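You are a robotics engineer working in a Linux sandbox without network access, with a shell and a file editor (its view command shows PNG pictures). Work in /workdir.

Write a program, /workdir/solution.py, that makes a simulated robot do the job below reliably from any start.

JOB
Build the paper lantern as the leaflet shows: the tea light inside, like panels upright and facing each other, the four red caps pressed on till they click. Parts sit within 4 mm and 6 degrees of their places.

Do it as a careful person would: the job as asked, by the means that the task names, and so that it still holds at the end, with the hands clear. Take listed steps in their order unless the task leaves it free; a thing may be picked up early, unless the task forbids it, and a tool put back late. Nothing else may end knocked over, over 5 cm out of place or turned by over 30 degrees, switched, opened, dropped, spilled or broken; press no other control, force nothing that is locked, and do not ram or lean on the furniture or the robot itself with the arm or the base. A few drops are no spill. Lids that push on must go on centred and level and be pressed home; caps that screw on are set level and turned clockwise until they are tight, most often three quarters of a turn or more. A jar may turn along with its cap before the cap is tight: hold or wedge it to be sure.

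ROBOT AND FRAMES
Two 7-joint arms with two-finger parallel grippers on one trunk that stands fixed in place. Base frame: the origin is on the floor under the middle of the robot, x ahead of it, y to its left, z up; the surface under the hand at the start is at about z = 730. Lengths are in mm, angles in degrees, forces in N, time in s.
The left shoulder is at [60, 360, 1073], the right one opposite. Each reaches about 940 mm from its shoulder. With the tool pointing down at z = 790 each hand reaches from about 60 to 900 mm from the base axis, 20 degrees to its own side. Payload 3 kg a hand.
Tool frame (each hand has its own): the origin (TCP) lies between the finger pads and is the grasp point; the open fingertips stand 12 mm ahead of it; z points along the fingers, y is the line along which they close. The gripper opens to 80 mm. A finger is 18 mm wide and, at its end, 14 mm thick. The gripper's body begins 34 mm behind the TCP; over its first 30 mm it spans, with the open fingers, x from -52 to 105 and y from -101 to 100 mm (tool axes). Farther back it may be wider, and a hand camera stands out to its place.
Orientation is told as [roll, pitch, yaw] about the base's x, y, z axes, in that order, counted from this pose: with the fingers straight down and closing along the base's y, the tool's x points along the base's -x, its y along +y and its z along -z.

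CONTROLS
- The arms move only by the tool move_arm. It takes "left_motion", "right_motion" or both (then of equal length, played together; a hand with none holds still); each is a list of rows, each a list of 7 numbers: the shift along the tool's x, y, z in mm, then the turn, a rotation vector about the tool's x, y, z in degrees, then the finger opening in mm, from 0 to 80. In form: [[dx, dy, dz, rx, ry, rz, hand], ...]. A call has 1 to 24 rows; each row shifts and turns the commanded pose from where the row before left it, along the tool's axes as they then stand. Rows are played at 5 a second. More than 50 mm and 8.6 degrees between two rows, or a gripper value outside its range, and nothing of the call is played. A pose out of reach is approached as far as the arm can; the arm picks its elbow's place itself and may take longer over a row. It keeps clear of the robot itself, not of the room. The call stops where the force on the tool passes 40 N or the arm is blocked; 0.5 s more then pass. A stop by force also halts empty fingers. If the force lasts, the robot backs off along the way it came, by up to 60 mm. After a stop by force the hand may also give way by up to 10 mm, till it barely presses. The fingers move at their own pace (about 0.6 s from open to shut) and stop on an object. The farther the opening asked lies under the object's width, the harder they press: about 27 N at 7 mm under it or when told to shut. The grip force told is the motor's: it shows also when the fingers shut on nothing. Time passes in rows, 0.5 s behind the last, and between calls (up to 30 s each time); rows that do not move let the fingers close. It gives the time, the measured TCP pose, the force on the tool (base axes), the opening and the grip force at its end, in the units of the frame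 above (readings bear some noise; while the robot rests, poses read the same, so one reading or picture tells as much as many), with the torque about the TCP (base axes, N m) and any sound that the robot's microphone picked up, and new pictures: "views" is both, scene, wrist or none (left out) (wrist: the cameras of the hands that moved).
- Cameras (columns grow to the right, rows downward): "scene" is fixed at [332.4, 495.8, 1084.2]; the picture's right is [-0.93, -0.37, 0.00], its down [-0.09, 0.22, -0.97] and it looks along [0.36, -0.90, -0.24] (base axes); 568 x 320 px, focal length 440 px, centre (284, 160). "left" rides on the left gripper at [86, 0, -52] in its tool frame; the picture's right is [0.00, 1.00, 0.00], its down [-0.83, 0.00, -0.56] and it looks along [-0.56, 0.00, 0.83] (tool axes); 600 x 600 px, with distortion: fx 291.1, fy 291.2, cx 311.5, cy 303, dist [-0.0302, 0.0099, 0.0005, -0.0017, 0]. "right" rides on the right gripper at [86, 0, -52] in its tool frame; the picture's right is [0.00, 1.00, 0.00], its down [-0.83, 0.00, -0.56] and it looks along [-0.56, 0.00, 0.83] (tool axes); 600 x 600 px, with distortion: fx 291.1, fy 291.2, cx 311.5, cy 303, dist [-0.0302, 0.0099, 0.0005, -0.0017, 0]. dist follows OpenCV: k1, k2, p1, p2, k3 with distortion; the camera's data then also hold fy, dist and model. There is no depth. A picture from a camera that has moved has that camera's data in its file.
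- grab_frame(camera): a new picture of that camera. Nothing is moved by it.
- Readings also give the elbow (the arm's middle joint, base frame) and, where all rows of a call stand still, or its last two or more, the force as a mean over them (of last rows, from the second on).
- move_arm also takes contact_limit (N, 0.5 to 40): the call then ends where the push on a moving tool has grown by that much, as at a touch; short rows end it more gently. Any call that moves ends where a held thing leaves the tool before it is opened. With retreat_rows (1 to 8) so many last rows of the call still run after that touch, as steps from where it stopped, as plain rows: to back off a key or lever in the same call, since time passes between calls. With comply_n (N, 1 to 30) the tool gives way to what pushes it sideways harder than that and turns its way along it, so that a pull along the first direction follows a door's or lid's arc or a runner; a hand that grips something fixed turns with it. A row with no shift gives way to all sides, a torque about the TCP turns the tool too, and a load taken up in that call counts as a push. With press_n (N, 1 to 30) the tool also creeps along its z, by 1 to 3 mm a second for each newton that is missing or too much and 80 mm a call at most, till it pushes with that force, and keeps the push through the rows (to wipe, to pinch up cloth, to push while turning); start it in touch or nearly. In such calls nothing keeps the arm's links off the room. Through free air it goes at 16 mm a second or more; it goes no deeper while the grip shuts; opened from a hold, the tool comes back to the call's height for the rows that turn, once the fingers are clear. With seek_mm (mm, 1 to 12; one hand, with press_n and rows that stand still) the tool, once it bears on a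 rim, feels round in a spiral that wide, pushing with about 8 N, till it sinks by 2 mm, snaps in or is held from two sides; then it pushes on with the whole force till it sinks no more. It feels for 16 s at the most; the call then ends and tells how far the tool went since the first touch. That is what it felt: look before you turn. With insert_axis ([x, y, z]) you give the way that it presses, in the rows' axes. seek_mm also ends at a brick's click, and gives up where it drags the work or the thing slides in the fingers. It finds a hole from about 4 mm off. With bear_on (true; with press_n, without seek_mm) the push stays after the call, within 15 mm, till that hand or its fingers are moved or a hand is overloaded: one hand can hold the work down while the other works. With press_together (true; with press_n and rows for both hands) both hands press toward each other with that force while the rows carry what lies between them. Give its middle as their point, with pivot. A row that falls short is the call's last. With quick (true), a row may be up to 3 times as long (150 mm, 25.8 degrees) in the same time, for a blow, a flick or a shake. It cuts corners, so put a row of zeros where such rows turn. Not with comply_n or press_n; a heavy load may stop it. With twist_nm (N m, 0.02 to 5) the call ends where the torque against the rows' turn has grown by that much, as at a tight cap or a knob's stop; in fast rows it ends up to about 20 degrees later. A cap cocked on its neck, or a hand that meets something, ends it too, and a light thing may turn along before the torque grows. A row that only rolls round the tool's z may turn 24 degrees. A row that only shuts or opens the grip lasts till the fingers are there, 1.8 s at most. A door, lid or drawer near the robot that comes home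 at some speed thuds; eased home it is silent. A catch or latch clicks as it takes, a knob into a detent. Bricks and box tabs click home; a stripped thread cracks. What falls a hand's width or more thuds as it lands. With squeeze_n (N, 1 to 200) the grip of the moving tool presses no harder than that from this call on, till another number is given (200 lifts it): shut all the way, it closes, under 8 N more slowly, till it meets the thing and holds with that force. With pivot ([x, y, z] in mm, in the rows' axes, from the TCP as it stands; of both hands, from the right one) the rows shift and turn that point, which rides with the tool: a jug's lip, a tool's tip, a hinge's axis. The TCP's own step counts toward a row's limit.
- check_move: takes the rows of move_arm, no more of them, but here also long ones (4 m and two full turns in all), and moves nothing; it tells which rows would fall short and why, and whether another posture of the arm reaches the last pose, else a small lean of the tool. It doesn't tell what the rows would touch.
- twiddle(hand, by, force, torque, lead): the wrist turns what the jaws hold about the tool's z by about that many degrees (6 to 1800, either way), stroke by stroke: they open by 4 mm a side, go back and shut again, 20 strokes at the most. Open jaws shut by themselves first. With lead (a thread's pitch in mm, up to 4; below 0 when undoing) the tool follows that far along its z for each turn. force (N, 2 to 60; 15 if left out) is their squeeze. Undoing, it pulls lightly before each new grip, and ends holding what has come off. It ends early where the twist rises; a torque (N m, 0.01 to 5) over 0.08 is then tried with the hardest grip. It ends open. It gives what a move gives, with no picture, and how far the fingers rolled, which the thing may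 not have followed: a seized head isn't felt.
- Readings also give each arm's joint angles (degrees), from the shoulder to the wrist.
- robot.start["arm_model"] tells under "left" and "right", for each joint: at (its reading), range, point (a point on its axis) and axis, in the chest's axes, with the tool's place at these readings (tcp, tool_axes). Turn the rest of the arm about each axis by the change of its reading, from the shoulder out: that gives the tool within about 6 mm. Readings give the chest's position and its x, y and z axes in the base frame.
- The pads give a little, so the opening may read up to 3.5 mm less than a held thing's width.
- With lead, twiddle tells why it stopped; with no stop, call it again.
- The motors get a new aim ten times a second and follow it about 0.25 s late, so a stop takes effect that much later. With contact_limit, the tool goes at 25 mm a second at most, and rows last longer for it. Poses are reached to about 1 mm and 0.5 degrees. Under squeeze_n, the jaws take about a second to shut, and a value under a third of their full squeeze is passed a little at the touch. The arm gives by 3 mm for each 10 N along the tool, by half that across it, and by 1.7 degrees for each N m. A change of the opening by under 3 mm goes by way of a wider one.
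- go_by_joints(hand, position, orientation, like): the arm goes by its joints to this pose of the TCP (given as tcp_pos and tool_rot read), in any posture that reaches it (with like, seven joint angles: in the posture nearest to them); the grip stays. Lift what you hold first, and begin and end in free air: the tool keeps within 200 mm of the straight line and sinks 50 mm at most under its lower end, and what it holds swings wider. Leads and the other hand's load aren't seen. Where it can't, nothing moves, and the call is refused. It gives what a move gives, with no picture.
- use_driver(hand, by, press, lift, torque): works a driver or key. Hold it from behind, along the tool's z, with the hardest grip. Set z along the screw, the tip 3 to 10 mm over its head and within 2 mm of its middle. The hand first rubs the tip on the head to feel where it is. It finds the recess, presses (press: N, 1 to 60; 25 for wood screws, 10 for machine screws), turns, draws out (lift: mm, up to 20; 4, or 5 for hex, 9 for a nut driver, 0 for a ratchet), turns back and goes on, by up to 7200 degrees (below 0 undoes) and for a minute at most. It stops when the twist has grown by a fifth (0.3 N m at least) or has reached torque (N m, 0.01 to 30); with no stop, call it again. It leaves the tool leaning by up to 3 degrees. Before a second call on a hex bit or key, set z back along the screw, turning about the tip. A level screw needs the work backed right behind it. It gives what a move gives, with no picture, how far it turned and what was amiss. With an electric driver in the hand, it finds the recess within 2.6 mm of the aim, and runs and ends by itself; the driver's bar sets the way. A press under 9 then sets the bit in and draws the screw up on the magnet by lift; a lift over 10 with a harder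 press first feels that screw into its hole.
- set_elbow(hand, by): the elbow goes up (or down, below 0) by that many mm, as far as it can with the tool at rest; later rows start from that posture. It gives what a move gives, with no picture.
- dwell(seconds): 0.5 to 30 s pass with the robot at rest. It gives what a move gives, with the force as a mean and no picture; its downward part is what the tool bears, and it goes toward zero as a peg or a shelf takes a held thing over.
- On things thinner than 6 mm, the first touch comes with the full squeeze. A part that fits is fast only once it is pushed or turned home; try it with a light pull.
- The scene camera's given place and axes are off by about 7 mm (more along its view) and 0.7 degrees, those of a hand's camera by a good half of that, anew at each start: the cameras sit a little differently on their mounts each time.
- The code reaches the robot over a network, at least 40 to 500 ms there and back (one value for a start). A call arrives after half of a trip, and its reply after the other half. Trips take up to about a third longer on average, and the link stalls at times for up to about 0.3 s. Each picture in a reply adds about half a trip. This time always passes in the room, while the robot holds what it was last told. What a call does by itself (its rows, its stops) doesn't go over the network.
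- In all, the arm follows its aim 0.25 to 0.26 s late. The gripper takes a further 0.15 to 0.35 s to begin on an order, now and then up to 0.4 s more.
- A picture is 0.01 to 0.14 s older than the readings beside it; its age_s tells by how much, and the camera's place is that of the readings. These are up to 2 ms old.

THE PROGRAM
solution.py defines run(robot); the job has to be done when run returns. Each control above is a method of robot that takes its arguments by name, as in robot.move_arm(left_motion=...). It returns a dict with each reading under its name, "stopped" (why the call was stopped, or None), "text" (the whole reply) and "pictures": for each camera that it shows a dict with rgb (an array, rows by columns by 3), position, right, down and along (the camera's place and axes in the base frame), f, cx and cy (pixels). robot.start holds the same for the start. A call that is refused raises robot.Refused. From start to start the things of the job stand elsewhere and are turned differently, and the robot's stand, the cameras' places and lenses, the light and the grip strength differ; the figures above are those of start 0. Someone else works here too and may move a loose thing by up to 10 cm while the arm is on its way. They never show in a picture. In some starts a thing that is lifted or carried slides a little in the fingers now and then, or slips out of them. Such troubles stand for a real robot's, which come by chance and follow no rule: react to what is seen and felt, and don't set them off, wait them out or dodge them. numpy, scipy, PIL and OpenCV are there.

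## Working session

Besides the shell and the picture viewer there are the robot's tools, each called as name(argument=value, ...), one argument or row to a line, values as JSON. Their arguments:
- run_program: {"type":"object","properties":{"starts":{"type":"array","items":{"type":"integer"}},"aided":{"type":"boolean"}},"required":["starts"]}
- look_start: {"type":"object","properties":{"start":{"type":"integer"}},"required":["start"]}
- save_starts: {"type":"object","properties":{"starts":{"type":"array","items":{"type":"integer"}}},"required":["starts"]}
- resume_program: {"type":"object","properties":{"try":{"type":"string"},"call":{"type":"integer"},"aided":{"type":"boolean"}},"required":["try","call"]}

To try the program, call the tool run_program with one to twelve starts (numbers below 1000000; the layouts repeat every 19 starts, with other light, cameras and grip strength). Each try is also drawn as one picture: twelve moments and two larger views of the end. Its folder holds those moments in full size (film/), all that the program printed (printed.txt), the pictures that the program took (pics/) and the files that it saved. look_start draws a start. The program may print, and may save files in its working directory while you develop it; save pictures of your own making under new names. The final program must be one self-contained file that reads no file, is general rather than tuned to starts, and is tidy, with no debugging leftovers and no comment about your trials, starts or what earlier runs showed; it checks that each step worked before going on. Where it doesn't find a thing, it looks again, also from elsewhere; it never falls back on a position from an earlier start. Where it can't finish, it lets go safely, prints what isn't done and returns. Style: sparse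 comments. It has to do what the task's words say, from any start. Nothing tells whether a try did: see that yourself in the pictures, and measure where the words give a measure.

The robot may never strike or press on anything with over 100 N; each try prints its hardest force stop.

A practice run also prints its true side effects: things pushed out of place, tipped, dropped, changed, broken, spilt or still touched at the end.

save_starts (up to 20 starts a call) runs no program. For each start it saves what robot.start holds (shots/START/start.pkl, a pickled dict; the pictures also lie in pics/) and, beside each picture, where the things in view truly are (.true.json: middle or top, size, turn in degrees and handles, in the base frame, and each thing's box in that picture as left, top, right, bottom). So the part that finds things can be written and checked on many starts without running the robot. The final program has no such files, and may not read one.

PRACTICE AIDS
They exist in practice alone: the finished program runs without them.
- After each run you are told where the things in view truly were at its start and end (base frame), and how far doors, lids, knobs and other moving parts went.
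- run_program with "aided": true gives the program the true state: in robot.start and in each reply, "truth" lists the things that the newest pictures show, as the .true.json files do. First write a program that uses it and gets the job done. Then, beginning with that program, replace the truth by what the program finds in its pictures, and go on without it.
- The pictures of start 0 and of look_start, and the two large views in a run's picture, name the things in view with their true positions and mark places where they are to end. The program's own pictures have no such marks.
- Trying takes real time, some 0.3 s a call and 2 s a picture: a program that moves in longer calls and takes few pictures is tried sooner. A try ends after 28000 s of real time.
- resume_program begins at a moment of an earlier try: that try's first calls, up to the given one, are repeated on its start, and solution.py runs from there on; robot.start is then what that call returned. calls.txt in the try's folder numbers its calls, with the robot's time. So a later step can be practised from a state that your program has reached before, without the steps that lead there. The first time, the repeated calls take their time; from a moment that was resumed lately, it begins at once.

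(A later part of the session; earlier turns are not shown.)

run_program(
  starts=[1,7],
)

```text
start 1: the program ran to its end; ended at 216 s after 129 calls; force stops 0; side effects: lantern light is still touched; picture: runs/006_start1/film.png
truly, at the start (base frame, mm): battery tea light middle [518.0, -354.0, 757.0], turned 106.0 degrees; lantern post middle [597.0, -35.0, 813.0], turned -90.0 degrees; lantern post middle [649.0, -35.0, 813.0], turned -90.0 degrees; lantern post middle [701.0, -35.0, 813.0], turned -90.0 degrees; lantern post middle [753.0, -35.0, 813.0], turned -90.0 degrees; red blossom paper panel middle [581.0, 85.0, 793.0], turned -90.0 degrees; red blossom paper panel middle [697.0, 85.0, 793.0], turned -90.0 degrees; blue wave paper panel middle [639.0, 85.0, 793.0], turned -90.0 degrees; blue wave paper panel middle [755.0, 85.0, 793.0], turned -90.0 degrees; lantern top frame middle [675.0, -440.0, 755.0], turned -90.0 degrees; red lantern cap middle [577.0, -223.0, 748.0], turned 44.0 degrees; red lantern cap middle [443.0, -156.0, 739.0], turned 17.0 degrees; red lantern cap middle [597.0, -168.0, 748.0], turned -22.0 degrees; red lantern cap middle [594.0, -349.0, 748.0], turned 144.0 degrees; lantern base middle [705.0, -180.0, 755.0], turned -90.0 degrees
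truly, at the end (base frame, mm): battery tea light middle [521.0, -353.0, 782.0], turned 105.0 degrees; lantern post middle [597.0, -35.0, 813.0], turned -90.0 degrees; lantern post middle [649.0, -35.0, 813.0], turned -90.0 degrees; lantern post middle [701.0, -35.0, 813.0], turned -90.0 degrees; lantern post middle [753.0, -35.0, 813.0], turned -90.0 degrees; red blossom paper panel middle [581.0, 85.0, 793.0], turned -90.0 degrees; red blossom paper panel middle [697.0, 85.0, 793.0], turned -90.0 degrees; blue wave paper panel middle [639.0, 85.0, 793.0], turned -90.0 degrees; blue wave paper panel middle [755.0, 85.0, 793.0], turned -90.0 degrees; lantern top frame middle [675.0, -440.0, 755.0], turned -90.0 degrees; red lantern cap middle [577.0, -223.0, 748.0], turned 44.0 degrees; red lantern cap middle [443.0, -156.0, 739.0], turned 17.0 degrees; red lantern cap middle [597.0, -168.0, 748.0], turned -22.0 degrees; red lantern cap middle [594.0, -349.0, 748.0], turned 144.0 degrees; lantern base middle [705.0, -180.0, 755.0], turned -90.0 degrees; lantern board middle [772.0, -180.0, 744.0], turned -90.0 degrees
the tea light slipped out of the fingers
the tea light slipped out of the fingers
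the tea light slipped out of the fingers
the tea light slipped out of the fingers
the tea light slipped out of the fingers
Not finished: the tea light could not be moved

start 7: the program ran to its end; ended at 486 s after 419 calls; force stops 1, the hardest at 44 N; side effects: lantern panel is still touched; picture: runs/006_start7/film.png
truly, at the start (base frame, mm): battery tea light middle [562.0, -527.0, 757.0], turned -31.0 degrees; lantern post middle [597.0, -135.0, 813.0], turned -90.0 degrees; lantern post middle [649.0, -135.0, 813.0], turned -90.0 degrees; lantern post middle [701.0, -135.0, 813.0], turned -90.0 degrees; lantern post middle [753.0, -135.0, 813.0], turned -90.0 degrees; red blossom paper panel middle [581.0, -15.0, 793.0], turned -90.0 degrees; red blossom paper panel middle [697.0, -15.0, 793.0], turned -90.0 degrees; blue wave paper panel middle [639.0, -15.0, 793.0], turned -90.0 degrees; blue wave paper panel middle [755.0, -15.0, 793.0], turned -90.0 degrees; lantern top frame middle [675.0, -540.0, 755.0], turned -90.0 degrees; red lantern cap middle [444.0, -159.0, 739.0], turned -77.0 degrees; red lantern cap middle [601.0, -221.0, 748.0], turned 121.0 degrees; red lantern cap middle [561.0, -184.0, 748.0], turned 131.0 degrees; red lantern cap middle [513.0, -196.0, 748.0], turned -158.0 degrees
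truly, at the end (base frame, mm): battery tea light middle [704.0, -280.0, 783.0], turned -17.0 degrees; lantern post middle [757.0, -332.0, 819.0], turned -90.0 degrees; lantern post middle [757.0, -228.0, 819.0], turned -89.0 degrees; lantern post middle [653.0, -332.0, 819.0], turned -90.0 degrees; lantern post middle [653.0, -228.0, 819.0], turned 180.0 degrees; red blossom paper panel middle [757.0, -280.0, 819.0], turned -90.0 degrees; red blossom paper panel middle [579.0, -14.0, 793.0], turned -90.0 degrees; blue wave paper panel middle [588.0, -14.0, 900.0], turned -90.0 degrees; blue wave paper panel middle [756.0, -15.0, 793.0], turned -90.0 degrees; lantern top frame middle [675.0, -540.0, 755.0], turned -90.0 degrees; red lantern cap middle [444.0, -159.0, 739.0], turned -77.0 degrees; red lantern cap middle [601.0, -221.0, 748.0], turned 121.0 degrees; red lantern cap middle [561.0, -184.0, 748.0], turned 131.0 degrees; red lantern cap middle [513.0, -196.0, 748.0], turned -158.0 degrees; lantern base middle [705.0, -280.0, 755.0], turned -90.0 degrees; lantern board middle [772.0, -280.0, 744.0], turned -90.0 degrees
the left arm was stopped on its way: stopped in row 13 (left hand): the force on the tool passed its limit at 44 N (the readings are from after the stop); the commanded pose is now the measured one
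Not finished: the left arm was stopped on its way: stopped in row 13 (left hand): the force on the tool passed its limit at 44 N (the readings are from after the stop); the commanded pose is now the measured one
```

```bash
cd /workdir && cut -c1-260 runs/006_start1/log.txt | sed -n '1,60p' | grep -v 'refit p\|search\|print'; echo; cut -c1-220 runs/006_start7/log.txt | sed -n '/checkpoint surveyed/,$p'
```

```text
5 7s base 0.99
23 33s calibrated right (-3.4 -0.1 -3.9 -0.3 -0.2 0.2) (705.1 -179.0 764.5 0.0 0.0 0.1) [0.93 0.96 0.96 0.97 0.95 0.96]
43 67s calibrated left (-1.5 -0.5 -0.3 -0.3 -0.3 0.3) (705.1 -179.0 764.5 0.0 0.0 0.1) [0.94 0.98 0.96]
45 73s refit top frame (-0.1 0.0 0.2 0.2 -0.0 0.0) 0.84
45 73s [[base (0.0 0.0 0.0 0.0 0.0 0.0)] [post (-108.3 145.1 -5.8 0.1 0.1 0.5)] [post (-56.1 145.0 -5.4 -0.0 -0.0 0.1)] [post (-4.0 145.1 -5.4 0.0 -0.1 0.1)] [post (48.1 145.1 -5.5 0.0 0.0 0.1)] [blossom panel (-125.6 264.6 -25.9 1.7 1.8 89.5)] [wave panel (-6
45 73s checkpoint surveyed
46 73s pick tea light 0.16 (519.0 -353.0 760.3 -0.2 0.3 -0.6) 51 (705.1 -179.0 785.5 0.0 -0.0 15.1)
49 107s refit tea light (-0.9 -0.1 -0.1 0.1 -0.2 -0.1) 0.88
51 109s refit tea light (-0.1 -0.0 -0.0 0.1 0.2 0.0) 0.78
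54 114s at grip (0.0 0.0 -0.1 0.1 -0.2 0.0) [0.20 -0.40 0.50]
55 116s gripped 34.60 [0.20 -0.50 -0.50] (0.0 -0.1 0.0 0.1 -0.2 0.0)
56 118s TROUBLE the tea light slipped out of the fingers
59 121s refit tea light (-2.4 -1.7 -0.0 0.1 0.1 -0.1) 0.48
63 125s pick tea light 0.35 (519.3 -354.5 759.8 0.6 -1.2 0.3) 51 (705.1 -179.0 785.5 0.0 -0.0 15.1)
66 130s refit tea light (-0.0 0.2 0.1 -0.4 0.2 0.2) 0.91
68 132s refit tea light (-0.3 0.0 -0.0 -0.1 0.7 0.1) 0.79
72 138s at grip (-0.0 0.4 0.5 0.1 -0.1 0.1) [-0.30 -0.20 -0.70]
73 140s gripped 34.80 [0.00 0.60 0.20] (-0.1 0.6 0.4 0.1 -0.1 -0.2)
74 142s TROUBLE the tea light slipped out of the fingers
77 145s refit tea light (-1.7 0.3 -0.0 -0.1 0.1 -0.1) 0.47
81 149s pick tea light 0.32 (520.9 -353.7 760.1 0.6 -1.0 0.1) 51 (705.1 -179.0 785.5 0.0 -0.0 15.1)
84 154s refit tea light (-0.2 0.0 0.1 -0.4 -0.0 0.1) 0.91
86 156s refit tea light (-0.2 0.1 0.1 -0.2 0.3 0.2) 0.78
93 166s at grip (0.1 0.5 -0.2 0.1 -0.2 0.1) [-0.30 -0.40 -0.40]
94 168s gripped 34.60 [0.00 -0.60 0.10] (0.1 0.6 -0.2 0.1 -0.2 0.1)
95 170s TROUBLE the tea light slipped out of the fingers
98 173s refit tea light (-8.4 -0.4 -0.0 0.1 0.1 -0.0) 0.51
102 177s pick tea light 0.30 (523.2 -353.5 760.4 0.4 -0.9 -0.2) 51 (705.1 -179.0 785.5 0.0 -0.0 15.1)
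105 182s refit tea light (-0.0 0.1 -0.1 -0.2 -0.0 0.1) 0.89
107 184s refit tea light (-0.5 -0.0 -0.1 -0.1 0.3 0.1) 0.73
110 189s at grip (-0.1 -0.0 -0.3 0.0 -0.1 0.2) [0.00 -0.20 0.90]
111 191s gripped 34.70 [-0.50 0.30 0.30] (-0.4 0.3 -0.1 -0.1 0.3 -0.2)
112 193s TROUBLE the tea light slipped out of the fingers
115 196s refit tea light (-4.7 -0.4 -0.0 -0.1 0.1 -0.0) 0.47
119 200s pick tea light 0.28 (521.7 -352.9 760.1 0.3 -0.9 -0.1) 51 (705.1 -179.0 785.5 0.0 -0.0 15.1)
122 205s refit tea light (-0.2 0.2 -0.0 -0.2 0.1 0.1) 0.90
124 207s refit tea light (-0.3 -0.0 -0.1 -0.2 0.7 0.2) 0.78
127 212s at grip (0.3 -0.3 0.2 0.1 -0.1 0.2) [-0.70 -0.40 0.40]
128 214s gripped 34.70 [-1.00 0.50 -0.20] (0.2 -0.2 0.1 0.1 -0.1 0.2)

42 59s checkpoint surveyed
43 59s pick tea light 0.64 (562.3 -525.6 760.6 -1.2 -0.1 -14.4) 51 (705.0 -278.9 785.7 -0.0 -0.0 -0.1)
46 93s refit tea light (0.0 0.1 0.0 0.7 -0.2 -0.0) 0.88
48 94s refit tea light (-0.4 -0.0 -0.1 0.4 0.4 0.3) 0.77
53 100s at grip (-0.2 -0.1 0.5 -0.3 0.1 0.1) [0.10 0.10 1.00]
54 101s gripped 35.50 [0.00 0.70 0.30] (0.4 0.1 0.7 0.0 0.1 0.1)
58 106s hold tea light (-2.2 0.6 1.4 -0.2 -1.3 0.0) [0.46 0.57]
62 111s aligned (0.1 0.1 9.9 0.0 0.1 0.1) [0.00 -1.00 0.50]
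63 114s pressed (1.0 0.0 -1.3 0.0 -0.2 0.1) [0.90 -1.10 4.70] None
66 118s refit tea light (-2.5 0.3 2.3 -0.2 0.4 -0.0) 0.96
66 118s left at tea light (-1.5 0.3 1.1 -0.2 0.2 0.1)
67 118s pick post 0.81 (597.0 -133.8 857.2 -0.0 -0.2 -0.3) 33 (756.9 -331.0 862.7 -0.0 -0.0 -0.1)
70 121s refit post (-0.3 -0.2 0.1 0.0 0.1 0.5) 0.89
72 122s refit post (0.1 -0.2 0.2 -0.0 0.1 -0.3) 0.87
78 129s at grip (0.0 0.2 -0.8 -0.1 -0.1 -0.4) [0.20 -0.30 -0.30]
79 131s gripped 20.00 [0.50 0.60 -0.20] (0.0 0.3 -0.9 0.4 0.1 -0.4)
83 136s hold post (-3.9 0.7 1.3 -0.3 2.9 0.1) [0.54 0.56]
91 144s aligned (-0.5 -0.7 22.1 0.3 -0.1 0.0) [-0.10 -0.60 0.90]
92 147s pressed (-0.5 0.1 4.3 0.3 -0.0 0.0) [-0.50 -0.20 1.60] None
94 148s hold post (3.4 0.5 0.5 0.2 -1.5 -0.0) [0.84 0.66]
102 156s aligned (0.7 0.3 22.6 0.0 0.0 0.2) [0.00 0.60 -0.80]
103 158s pressed (-0.7 0.1 0.2 0.0 0.1 0.1) [0.40 0.90 0.30] None
106 162s refit post (0.7 -0.3 -0.6 -0.1 -0.1 -0.4) 0.90
106 162s left at post (0.1 -0.3 -0.4 -0.1 0.0 -0.3)
107 162s pick post 0.98 (649.1 -133.7 857.1 -0.1 -0.1 0.1) 33 (757.1 -227.0 862.7 -0.0 -0.0 -0.1)
110 165s refit post (-0.4 -0.3 0.0 0.1 0.1 0.1) 0.89
112 166s refit post (-0.1 0.1 0.2 -0.0 0.1 -0.2) 0.89
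116 172s at grip (-0.2 -0.0 -0.0 -0.0 -0.1 0.2) [-0.20 0.40 0.30]
117 173s gripped 19.80 [-0.60 0.50 -0.50] (-0.2 -0.0 -0.0 0.1 -0.1 0.2)
121 178s hold post (4.5 0.6 -2.5 -0.3 -1.7 0.1) [0.46 0.55]
128 185s aligned (-0.1 0.0 22.0 -0.2 -0.0 0.3) [-0.30 0.30 -1.50]
129 188s pressed (-0.4 -0.3 6.0 -0.2 0.1 0.3) [-1.90 -0.30 2.50] None
131 190s hold post (-4.2 0.6 3.4 0.1 2.4 0.1) [0.85 0.64]
135 194s aligned (0.4 -0.3 21.7 0.3 0.2 0.3) [0.20 -0.40 -1.40]
136 197s pressed (-0.1 0.0 0.6 0.4 0.4 0.3) [-1.50 0.00 0.80] None
139 200s refit post (-0.1 -0.0 -0.8 -0.4 -0.4 -0.3) 0.91
139 200s left at post (0.3 -0.4 -0.2 -0.0 -0.0 -0.1)
140 200s pick post 0.70 (701.2 -133.8 857.1 -0.0 -0.0 -0.4) 33 (652.9 -330.8 862.7 -0.0 -0.0 -0.1)
143 202s refit post (-0.1 -0.5 0.1 -0.0 0.0 0.3) 0.92
145 204s refit post (-0.4 0.6 0.1 0.0 0.1 0.0) 0.89
148 208s at grip (-0.3 -0.2 -0.2 -0.1 -0.2 0.2) [0.10 0.00 0.10]
149 210s gripped 19.70 [0.20 -0.20 0.10] (-0.3 -0.2 -0.3 -0.1 -0.2 0.2)
153 215s hold post (-5.7 0.2 5.7 -0.4 5.4 0.1) [0.57 0.54]
161 222s aligned (-0.7 -0.2 21.8 -0.2 0.2 0.3) [0.30 0.60 -1.30]
162 225s pressed (-0.1 -0.4 14.7 -0.3 0.2 0.3) [-0.60 -0.10 4.10] None
164 227s hold post (0.1 0.1 -0.0 0.0 -0.3 -0.1) [0.56 0.60]
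171 233s aligned (-0.0 -0.5 22.3 0.2 -0.2 -0.1) [-0.40 0.90 -0.20]
172 236s pressed (0.7 -0.5 14.7 0.2 -0.2 -0.1) [-2.30 -0.40 6.10] None
174 238s hold post (0.1 0.1 -0.1 0.0 0.1 -0.0) [0.55 0.58]
182 245s aligned (-0.1 -0.5 22.1 0.1 -0.2 -0.1) [0.60 0.20 -0.90]
183 248s pressed (0.5 -0.5 14.6 0.0 -0.2 -0.1) [-1.70 -0.40 7.10] None
185 249s hold post (6.3 0.8 -4.0 0.5 -5.1 -0.1) [0.79 0.60]
192 256s aligned (-0.0 0.4 21.8 -0.0 -0.1 -0.0) [-0.50 -0.10 -0.30]
193 259s pressed (0.3 -0.2 0.0 -0.0 -0.0 -0.0) [-2.00 -0.50 6.10] None
196 263s refit post (-1.0 -0.3 1.3 -0.0 -0.1 -0.4) 0.86
196 263s left at post (-0.6 -0.5 1.3 -0.1 -0.1 -0.4)
197 263s pick post 2.55 (753.2 -133.9 857.2 -0.0 0.0 89.9) 33 (653.1 -226.8 862.7 -0.0 -0.0 -0.1)
200 267s refit post (-0.0 -0.0 -0.0 0.1 -0.2 -0.5) 0.87
202 268s refit post (-0.2 -0.2 -0.1 -0.1 0.1 0.4) 0.84
209 276s at grip (-0.2 0.1 -0.1 0.3 -0.2 0.3) [0.00 0.90 -0.30]
210 278s gripped 19.80 [-0.50 0.20 0.20] (0.1 -0.1 -0.1 -0.1 -0.0 -0.0)
214 283s hold post (0.1 1.1 0.6 0.0 -0.2 -0.2) [0.56 0.80]
222 291s aligned (0.4 0.1 21.6 0.1 -0.1 -0.2) [0.20 0.00 0.10]
223 294s pressed (1.1 -0.3 -0.6 -0.0 0.0 -0.2) [-1.50 -0.10 3.50] None
226 298s refit post (-0.9 -0.0 1.2 -0.0 0.1 -0.2) 0.85
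226 298s left at post (0.1 -0.4 0.6 -0.0 0.1 -0.4)
226 298s checkpoint posts
226 298s panel seat (52.2 -0.3 0.0 0.0 0.0 89.9) 103.83
227 298s pick blossom panel 4.48 (583.8 -13.7 843.7 0.1 1.1 89.9) 17 (757.1 -279.3 869.7 0.0 -0.0 89.8)
230 302s refit blossom panel (-1.3 -0.7 -0.1 -0.1 0.7 -0.1) 0.90
232 303s refit blossom panel (0.1 -0.1 -0.0 0.0 0.1 -0.1) 0.92
237 308s at grip (-0.3 -0.0 -0.4 0.1 -0.1 0.2) [-0.20 0.30 -1.00]
238 310s gripped 3.50 [-0.40 0.00 0.40] (-0.2 -0.0 -0.4 -0.4 -0.3 0.2)
242 316s   check: left hand would fall short: row 2 (row 2: the arm would meet the other arm; short by 27.0 mm and 1.0 degrees; no clear posture reaches the last pose from here; it does with the tool turned by [-4.0, -
243 316s   check: left hand would fall short: row 2, 3 (row 2: the arm would meet the other arm; short by 49.0 mm and 2.0 degrees; no clear posture reaches the last pose from here; it does with the tool turned by [-4.0
244 316s   check: left hand would fall short: row 2, 3 (row 2: the arm would meet the other arm; short by 69.0 mm and 3.0 degrees; no clear posture reaches the last pose from here; it does with the tool turned by [-4.0
245 316s   check: left hand would fall short: row 2, 3 (row 2: the arm would meet the other arm; short by 96.0 mm and 4.0 degrees; no clear posture reaches the last pose from here; it does with the tool turned by [-4.0
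246 316s   check: left hand would fall short: row 2, 3 (row 2: the arm would meet the other arm; short by 107.0 mm and 5.0 degrees; no clear posture reaches the last pose from here; it does with the tool turned by [-4.
247 316s   check: left hand would fall short: row 2, 3 (row 2: the arm would meet the other arm; short by 108.0 mm and 5.0 degrees; no clear posture reaches the last pose from here; it does with the tool turned by [-4.
248 316s   check: left hand would fall short: row 2, 3 (row 2: the arm would meet the other arm; short by 85.0 mm and 4.0 degrees; no clear posture reaches the last pose from here; it does with the tool turned by [-4.0
249 316s   check: left hand would fall short: row 2, 3 (row 2: the arm would meet the other arm; short by 51.0 mm and 3.0 degrees; no clear posture reaches the last pose from here; it does with the tool turned by [-4.0
250 316s   check: left hand would fall short: row 3 (row 3: the arm would meet the other arm; short by 241.0 mm and 0.0 degrees; no clear posture reaches the last pose from here; it does with the tool turned by [-4.0, 
251 316s   check: left hand would fall short: row 2 (row 2: the arm would meet the other arm; short by 10.0 mm and 1.0 degrees; no clear posture reaches the last pose from here; it does with the tool turned by [3.0, -1
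252 316s   check: left hand would fall short: row 2, 3 (row 2: the arm would meet the other arm; short by 23.0 mm and 2.0 degrees; no clear posture reaches the last pose from here; it does with the tool turned by [3.0,
253 316s   check: left hand would fall short: row 2, 3 (row 2: the arm would meet the other arm; short by 36.0 mm and 2.0 degrees; no clear posture reaches the last pose from here; it does with the tool turned by [3.0,
254 316s   check: left hand would fall short: row 2, 3 (row 2: the arm would meet the other arm; short by 42.0 mm and 3.0 degrees; no clear posture reaches the last pose from here; it does with the tool turned by [3.0,
255 316s   check: left hand would fall short: row 2, 3 (row 2: the arm would meet the other arm; short by 56.0 mm and 4.0 degrees; no clear posture reaches the last pose from here; it does with the tool turned by [3.0,
256 316s   check: left hand would fall short: row 2, 3 (row 2: the arm would meet the other arm; short by 58.0 mm and 4.0 degrees; no clear posture reaches the last pose from here; it does with the tool turned by [3.0,
257 316s   check: left hand would fall short: row 2, 3 (row 2: the arm would meet the other arm; short by 48.0 mm and 3.0 degrees; no clear posture reaches the last pose from here; it does with the tool turned by [3.0,
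258 316s   check: left hand would fall short: row 2, 3 (row 2: the arm would meet the other arm; short by 35.0 mm and 2.0 degrees; no clear posture reaches the last pose from here; it does with the tool turned by [3.0,
259 316s   check: left hand would fall short: row 3 (row 3: the arm would meet the other arm; short by 219.0 mm and 0.0 degrees; no clear posture reaches the last pose from here; it does with the tool turned by [3.0, -
263 323s hold blossom panel (0.0 -0.1 0.4 -0.5 0.4 0.7) [0.66 0.73]
269 330s aligned (-0.1 0.0 112.4 -0.5 -0.1 0.1) [0.40 -0.20 0.00]
270 333s entered (0.3 0.2 102.0 -0.4 -0.1 0.1) [-0.60 -0.60 0.00]
271 337s slid (1.5 0.3 17.3 0.2 -0.0 0.1) [-0.30 -1.60 0.40]
272 338s pressed (1.0 0.5 10.8 0.2 -0.1 0.1) [-0.80 0.50 -0.30] None
275 342s hold blossom panel (-0.0 0.2 -0.0 0.4 0.2 0.8) [0.82 0.85]
278 347s aligned (-0.2 0.1 111.6 -0.0 0.1 -0.2) [-0.50 1.10 -0.10]
279 350s entered (-0.1 0.3 102.0 0.1 0.1 -0.2) [0.00 0.10 -0.40]
280 354s slid (0.9 -0.1 14.0 -0.0 -0.0 0.1) [-0.10 -1.30 0.70]
281 355s pressed (0.9 -0.2 10.9 0.1 0.1 0.1) [-0.10 -1.10 0.50] None
284 359s hold blossom panel (0.1 0.2 -0.1 0.0 0.3 -0.2) [0.82 0.85]
288 365s aligned (0.1 -0.1 111.6 -0.2 0.1 -0.0) [0.10 0.40 0.00]
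289 368s entered (0.0 -0.1 101.8 -0.1 0.1 -0.0) [-0.30 0.10 -0.30]
290 372s slid (-0.9 -1.2 11.7 0.1 0.1 -0.1) [-1.70 -0.40 -1.30]
291 373s pressed (-0.7 -1.0 11.6 0.0 0.0 -0.1) [-1.20 0.20 0.10] None
294 377s hold blossom panel (-0.2 0.2 0.1 -0.0 0.0 -0.2) [0.85 0.87]
304 386s aligned (0.5 -0.1 112.1 -0.1 -0.4 0.2) [-0.60 -0.60 -0.20]
305 390s entered (0.5 -0.3 102.7 -0.1 -0.4 0.2) [-0.60 0.10 0.00]
306 394s slid (-0.9 0.6 12.9 0.1 -0.1 -0.3) [-0.70 0.00 0.20]
307 395s pressed (-0.6 0.3 11.6 0.2 -0.1 -0.3) [-0.80 -0.10 -0.90] None
311 402s refit blossom panel (1.1 3.5 -0.8 -1.2 -0.3 0.0) 0.44
311 402s left at blossom panel (0.7 0.8 132.9 0.1 -0.1 0.2)
313 407s panel seat (-52.2 -0.4 0.0 0.0 0.0 89.4) 104.07
317 411s pick blossom panel 3.82 (700.7 -13.7 843.8 0.1 1.5 -90.9) 17 (580.5 -13.6 843.7 -0.0 0.0 -90.1)
320 416s refit blossom panel (-1.0 -0.9 -0.0 0.0 0.6 0.9) 0.86
322 418s refit blossom panel (-0.1 -0.2 0.1 -0.1 0.3 -0.1) 0.94
326 422s at grip (-0.0 -0.1 0.5 0.1 -0.2 0.1) [0.90 0.40 0.20]
327 424s gripped 3.50 [-0.50 -0.20 -0.10] (-0.0 -0.1 0.4 0.2 -0.2 0.1)
331 429s   check: right hand would fall short: row 1, 2 (row 1: the arm would meet the other arm; short by 102.0 mm and 8.0 degrees; another posture of the arm reaches the last pose)
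332 429s   check: right hand would fall short: row 2, 3 (row 2: the arm would meet the other arm; short by 96.0 mm and 7.0 degrees; another posture of the arm reaches the last pose)
333 429s   check: right hand would fall short: row 2, 3 (row 2: the arm would meet the other arm; short by 86.0 mm and 6.0 degrees; another posture of the arm reaches the last pose)
334 429s   check: right hand would fall short: row 2, 3 (row 2: the arm would meet the other arm; short by 72.0 mm and 5.0 degrees; another posture of the arm reaches the last pose)
335 429s   check: right hand would fall short: row 2, 3 (row 2: the arm would meet the other arm; short by 53.0 mm and 4.0 degrees; another posture of the arm reaches the last pose)
336 429s   check: right hand would fall short: row 2, 3 (row 2: the arm would meet the other arm; short by 28.0 mm and 2.0 degrees; another posture of the arm reaches the last pose)
337 429s   check: right hand would fall short: row 3 (row 3: the arm would meet the other arm; short by 280.0 mm and 0.0 degrees; another posture of the arm reaches the last pose)
338 429s   check: right hand would fall short: row 3 (row 3: the arm would meet the other arm; short by 281.0 mm and 0.0 degrees; another posture of the arm reaches the last pose)
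339 429s   check: right hand would fall short: row 3 (row 3: the arm would meet the other arm; short by 280.0 mm and 0.0 degrees; another posture of the arm reaches the last pose)
340 429s   check: right hand would fall short: row 1, 2 (row 1: the arm would meet the other arm; short by 170.0 mm and 12.0 degrees; another posture of the arm reaches the last pose)
341 429s   check: right hand would fall short: row 2, 3 (row 2: the arm would meet the other arm; short by 160.0 mm and 12.0 degrees; another posture of the arm reaches the last pose)
342 429s   check: right hand would fall short: row 2, 3 (row 2: the arm would meet the other arm; short by 143.0 mm and 10.0 degrees; another posture of the arm reaches the last pose)
343 429s   check: right hand would fall short: row 2, 3 (row 2: the arm would meet the other arm; short by 129.0 mm and 10.0 degrees; another posture of the arm reaches the last pose)
344 429s   check: right hand would fall short: row 2, 3 (row 2: the arm would meet the other arm; short by 100.0 mm and 8.0 degrees; another posture of the arm reaches the last pose)
345 429s   check: right hand would fall short: row 2, 3 (row 2: the arm would meet the other arm; short by 71.0 mm and 5.0 degrees; another posture of the arm reaches the last pose)
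346 429s   check: right hand would fall short: row 2, 3 (row 2: the arm would meet the other arm; short by 39.0 mm and 3.0 degrees; another posture of the arm reaches the last pose)
347 429s   check: right hand would fall short: row 2, 3 (row 2: the arm would meet the other arm; short by 7.0 mm and 1.0 degrees; another posture of the arm reaches the last pose)
348 429s   check: right hand would fall short: row 3 (row 3: the arm would meet the other arm; short by 335.0 mm and 0.0 degrees; another posture of the arm reaches the last pose)
349 429s   check: right hand would fall short: row 1, 2 (row 1: the arm would meet the other arm; short by 24.0 mm and 2.0 degrees; another posture of the arm reaches the last pose)
350 429s   check: right hand would fall short: row 2, 3 (row 2: the arm would meet the other arm; short by 22.0 mm and 2.0 degrees; another posture of the arm reaches the last pose)
351 429s   check: right hand would fall short: row 2, 3 (row 2: the arm would meet the other arm; short by 19.0 mm and 2.0 degrees; another posture of the arm reaches the last pose)
352 429s   check: right hand would fall short: row 2, 3 (row 2: the arm would meet the other arm; short by 8.0 mm and 1.0 degrees; another posture of the arm reaches the last pose)
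353 429s   check: right hand would fall short: row 3 (row 3: the arm would meet the other arm; short by 217.0 mm and 0.0 degrees; another posture of the arm reaches the last pose)
354 429s   check: right hand would fall short: row 3 (row 3: the arm would meet the other arm; short by 216.0 mm and 0.0 degrees; another posture of the arm reaches the last pose)
355 429s   check: right hand would fall short: row 3 (row 3: the arm would meet the other arm; short by 219.0 mm and 0.0 degrees; another posture of the arm reaches the last pose)
356 429s   check: right hand would fall short: row 3 (row 3: the arm would meet the other arm; short by 220.0 mm and 0.0 degrees; another posture of the arm reaches the last pose)
357 429s   check: right hand would fall short: row 3 (row 3: the arm would meet the other arm; short by 216.0 mm and 0.0 degrees; another posture of the arm reaches the last pose)
358 429s   check: right hand would fall short: row 1, 2 (row 1: the arm would meet the other arm; short by 221.0 mm and 19.0 degrees; another posture of the arm reaches the last pose)
359 429s   check: right hand would fall short: row 2, 3 (row 2: the arm would meet the other arm; short by 211.0 mm and 18.0 degrees; another posture of the arm reaches the last pose)
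360 429s   check: right hand would fall short: row 2, 3 (row 2: the arm would meet the other arm; short by 194.0 mm and 17.0 degrees; another posture of the arm reaches the last pose)
361 429s   check: right hand would fall short: row 2, 3 (row 2: the arm would meet the other arm; short by 158.0 mm and 14.0 degrees; another posture of the arm reaches the last pose)
362 429s   check: right hand would fall short: row 2, 3 (row 2: the arm would meet the other arm; short by 103.0 mm and 8.0 degrees; another posture of the arm reaches the last pose)
363 429s   check: right hand would fall short: row 2, 3 (row 2: the arm would meet the other arm; short by 83.0 mm and 7.0 degrees; another posture of the arm reaches the last pose)
364 429s   check: right hand would fall short: row 2, 3 (row 2: the arm would meet the other arm; short by 44.0 mm and 4.0 degrees; another posture of the arm reaches the last pose)
365 429s   check: right hand would fall short: row 2, 3 (row 2: the arm would meet the other arm; short by 19.0 mm and 2.0 degrees; another posture of the arm reaches the last pose)
366 429s   check: right hand would fall short: row 2, 3 (row 2: the arm would meet the other arm; short by 8.0 mm and 1.0 degrees; another posture of the arm reaches the last pose)
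370 437s hold blossom panel (0.2 0.7 -0.3 -0.5 0.5 -0.5) [0.61 0.64]
379 446s aligned (0.4 0.2 14.0 -0.0 -0.3 -0.3) [0.30 -0.80 0.10]
380 449s entered (0.7 0.6 11.4 0.1 -0.3 -0.2) [-0.20 0.50 0.70]
380 449s pressed (0.7 0.6 11.4 0.1 -0.3 -0.2) [-0.20 0.50 0.70] None
383 450s hold blossom panel (0.6 0.4 -0.0 0.2 -0.3 0.4) [0.81 0.83]
387 455s aligned (0.1 0.1 14.2 -0.2 -0.2 0.2) [0.20 -0.30 0.50]
388 458s entered (0.2 -0.5 4.4 -0.2 -0.2 0.2) [0.10 0.60 0.50]
389 459s slid (-0.6 0.7 2.7 0.0 0.1 -0.3) [-0.20 -1.10 0.70]
390 461s pressed (-0.7 0.7 0.4 0.0 0.2 -0.3) [-0.30 0.20 4.40] None
393 464s refit blossom panel (-0.0 0.4 -1.1 -0.8 1.0 -0.4) 0.89
393 464s left at blossom panel (-0.4 -0.3 -0.7 -1.0 -0.6 -0.7)
395 468s panel seat (-0.3 -52.3 0.0 -0.0 -0.0 -179.9) 104.95
396 468s   check: right hand would fall short: row 2, 3, 4 (row 2: the arm would meet the other arm; short by 103.0 mm and 18.0 degrees; another posture of the arm reaches the last pose)
396 468s cannot (641.8 -27.8 843.6 126.1 -127.4 -1.3) (690.5 -331.2 869.7 0.0 180.0 -0.0)
397 468s   check: right hand would fall short: row 2, 3, 4 (row 2: the arm would meet the other arm; short by 82.0 mm and 14.0 degrees; another posture of the arm reaches the last pose)
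397 468s cannot (641.8 -27.8 843.6 -124.5 125.9 6.7) (690.5 -331.2 869.7 0.0 175.0 -0.0)
398 468s   check: right hand would fall short: row 2, 3, 4 (row 2: the arm would meet the other arm; short by 65.0 mm and 12.0 degrees; another posture of the arm reaches the last pose)
398 468s cannot (642.0 -13.8 843.6 -118.9 120.5 16.9) (704.5 -331.2 869.7 0.0 165.0 -0.0)
399 468s   check: right hand would fall short: row 2, 3, 4, 5 (row 2: the arm would meet the other arm; short by 116.0 mm and 20.0 degrees; no clear posture reaches the last pose from here)
399 468s cannot (642.0 -13.8 843.6 126.1 -127.4 -1.3) (580.5 -13.6 843.7 -127.1 127.4 0.0)
400 468s   check: right hand would fall short: row 2, 3, 4, 5 (row 2: the arm would meet the other arm; short by 140.0 mm and 24.0 degrees; no clear posture reaches the last pose from here)
400 468s cannot (642.0 -13.8 843.6 123.6 -124.8 4.1) (580.5 -13.6 843.7 124.6 -124.8 5.4)
401 468s   check: right hand would fall short: row 2, 3, 4, 5 (row 2: the arm would meet the other arm; short by 104.0 mm and 18.0 degrees; no clear posture reaches the last pose from here; it does with the tool turned
401 468s cannot (642.0 -13.8 843.6 -124.5 125.9 6.7) (580.5 -13.6 843.7 -124.6 124.8 5.4)
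402 468s   check: right hand would fall short: row 2, 3, 4, 5 (row 2: the arm would meet the other arm; short by 103.0 mm and 18.0 degrees; no clear posture reaches the last pose from here; it does with the tool turned
402 468s cannot (641.8 -27.8 843.6 126.1 -127.4 -1.3) (580.5 -27.6 843.7 -127.1 127.4 0.0)
403 468s pick wave panel 12.28 (642.0 -13.8 843.6 0.1 1.1 -90.6) 17 (580.5 -13.6 843.7 -0.0 0.0 -90.1)
406 471s refit wave panel (-0.2 -1.9 0.1 -0.0 1.2 0.6) 0.92
408 473s refit wave panel (-0.3 0.7 -0.0 0.0 0.1 -0.0) 0.87
415 479s at grip (-0.0 -0.3 0.3 -0.2 0.2 -0.2) [-0.20 0.30 -0.10]
416 481s gripped 3.50 [-0.10 -0.40 0.10] (-0.0 -0.2 0.4 0.3 0.3 -0.2)
419 486s   reply: stopped in row 13 (left hand): the force on the tool passed its limit at 44 N (the readings are from after the stop); the commanded pose is now the measured one
419 486s TROUBLE the left arm was stopped on its way: stopped in row 13 (left hand): the force on the tool passed its limit at 44 N (the readings are from after the stop); the commanded pose is now the measured one
419 486s end; cpu 44.79
```

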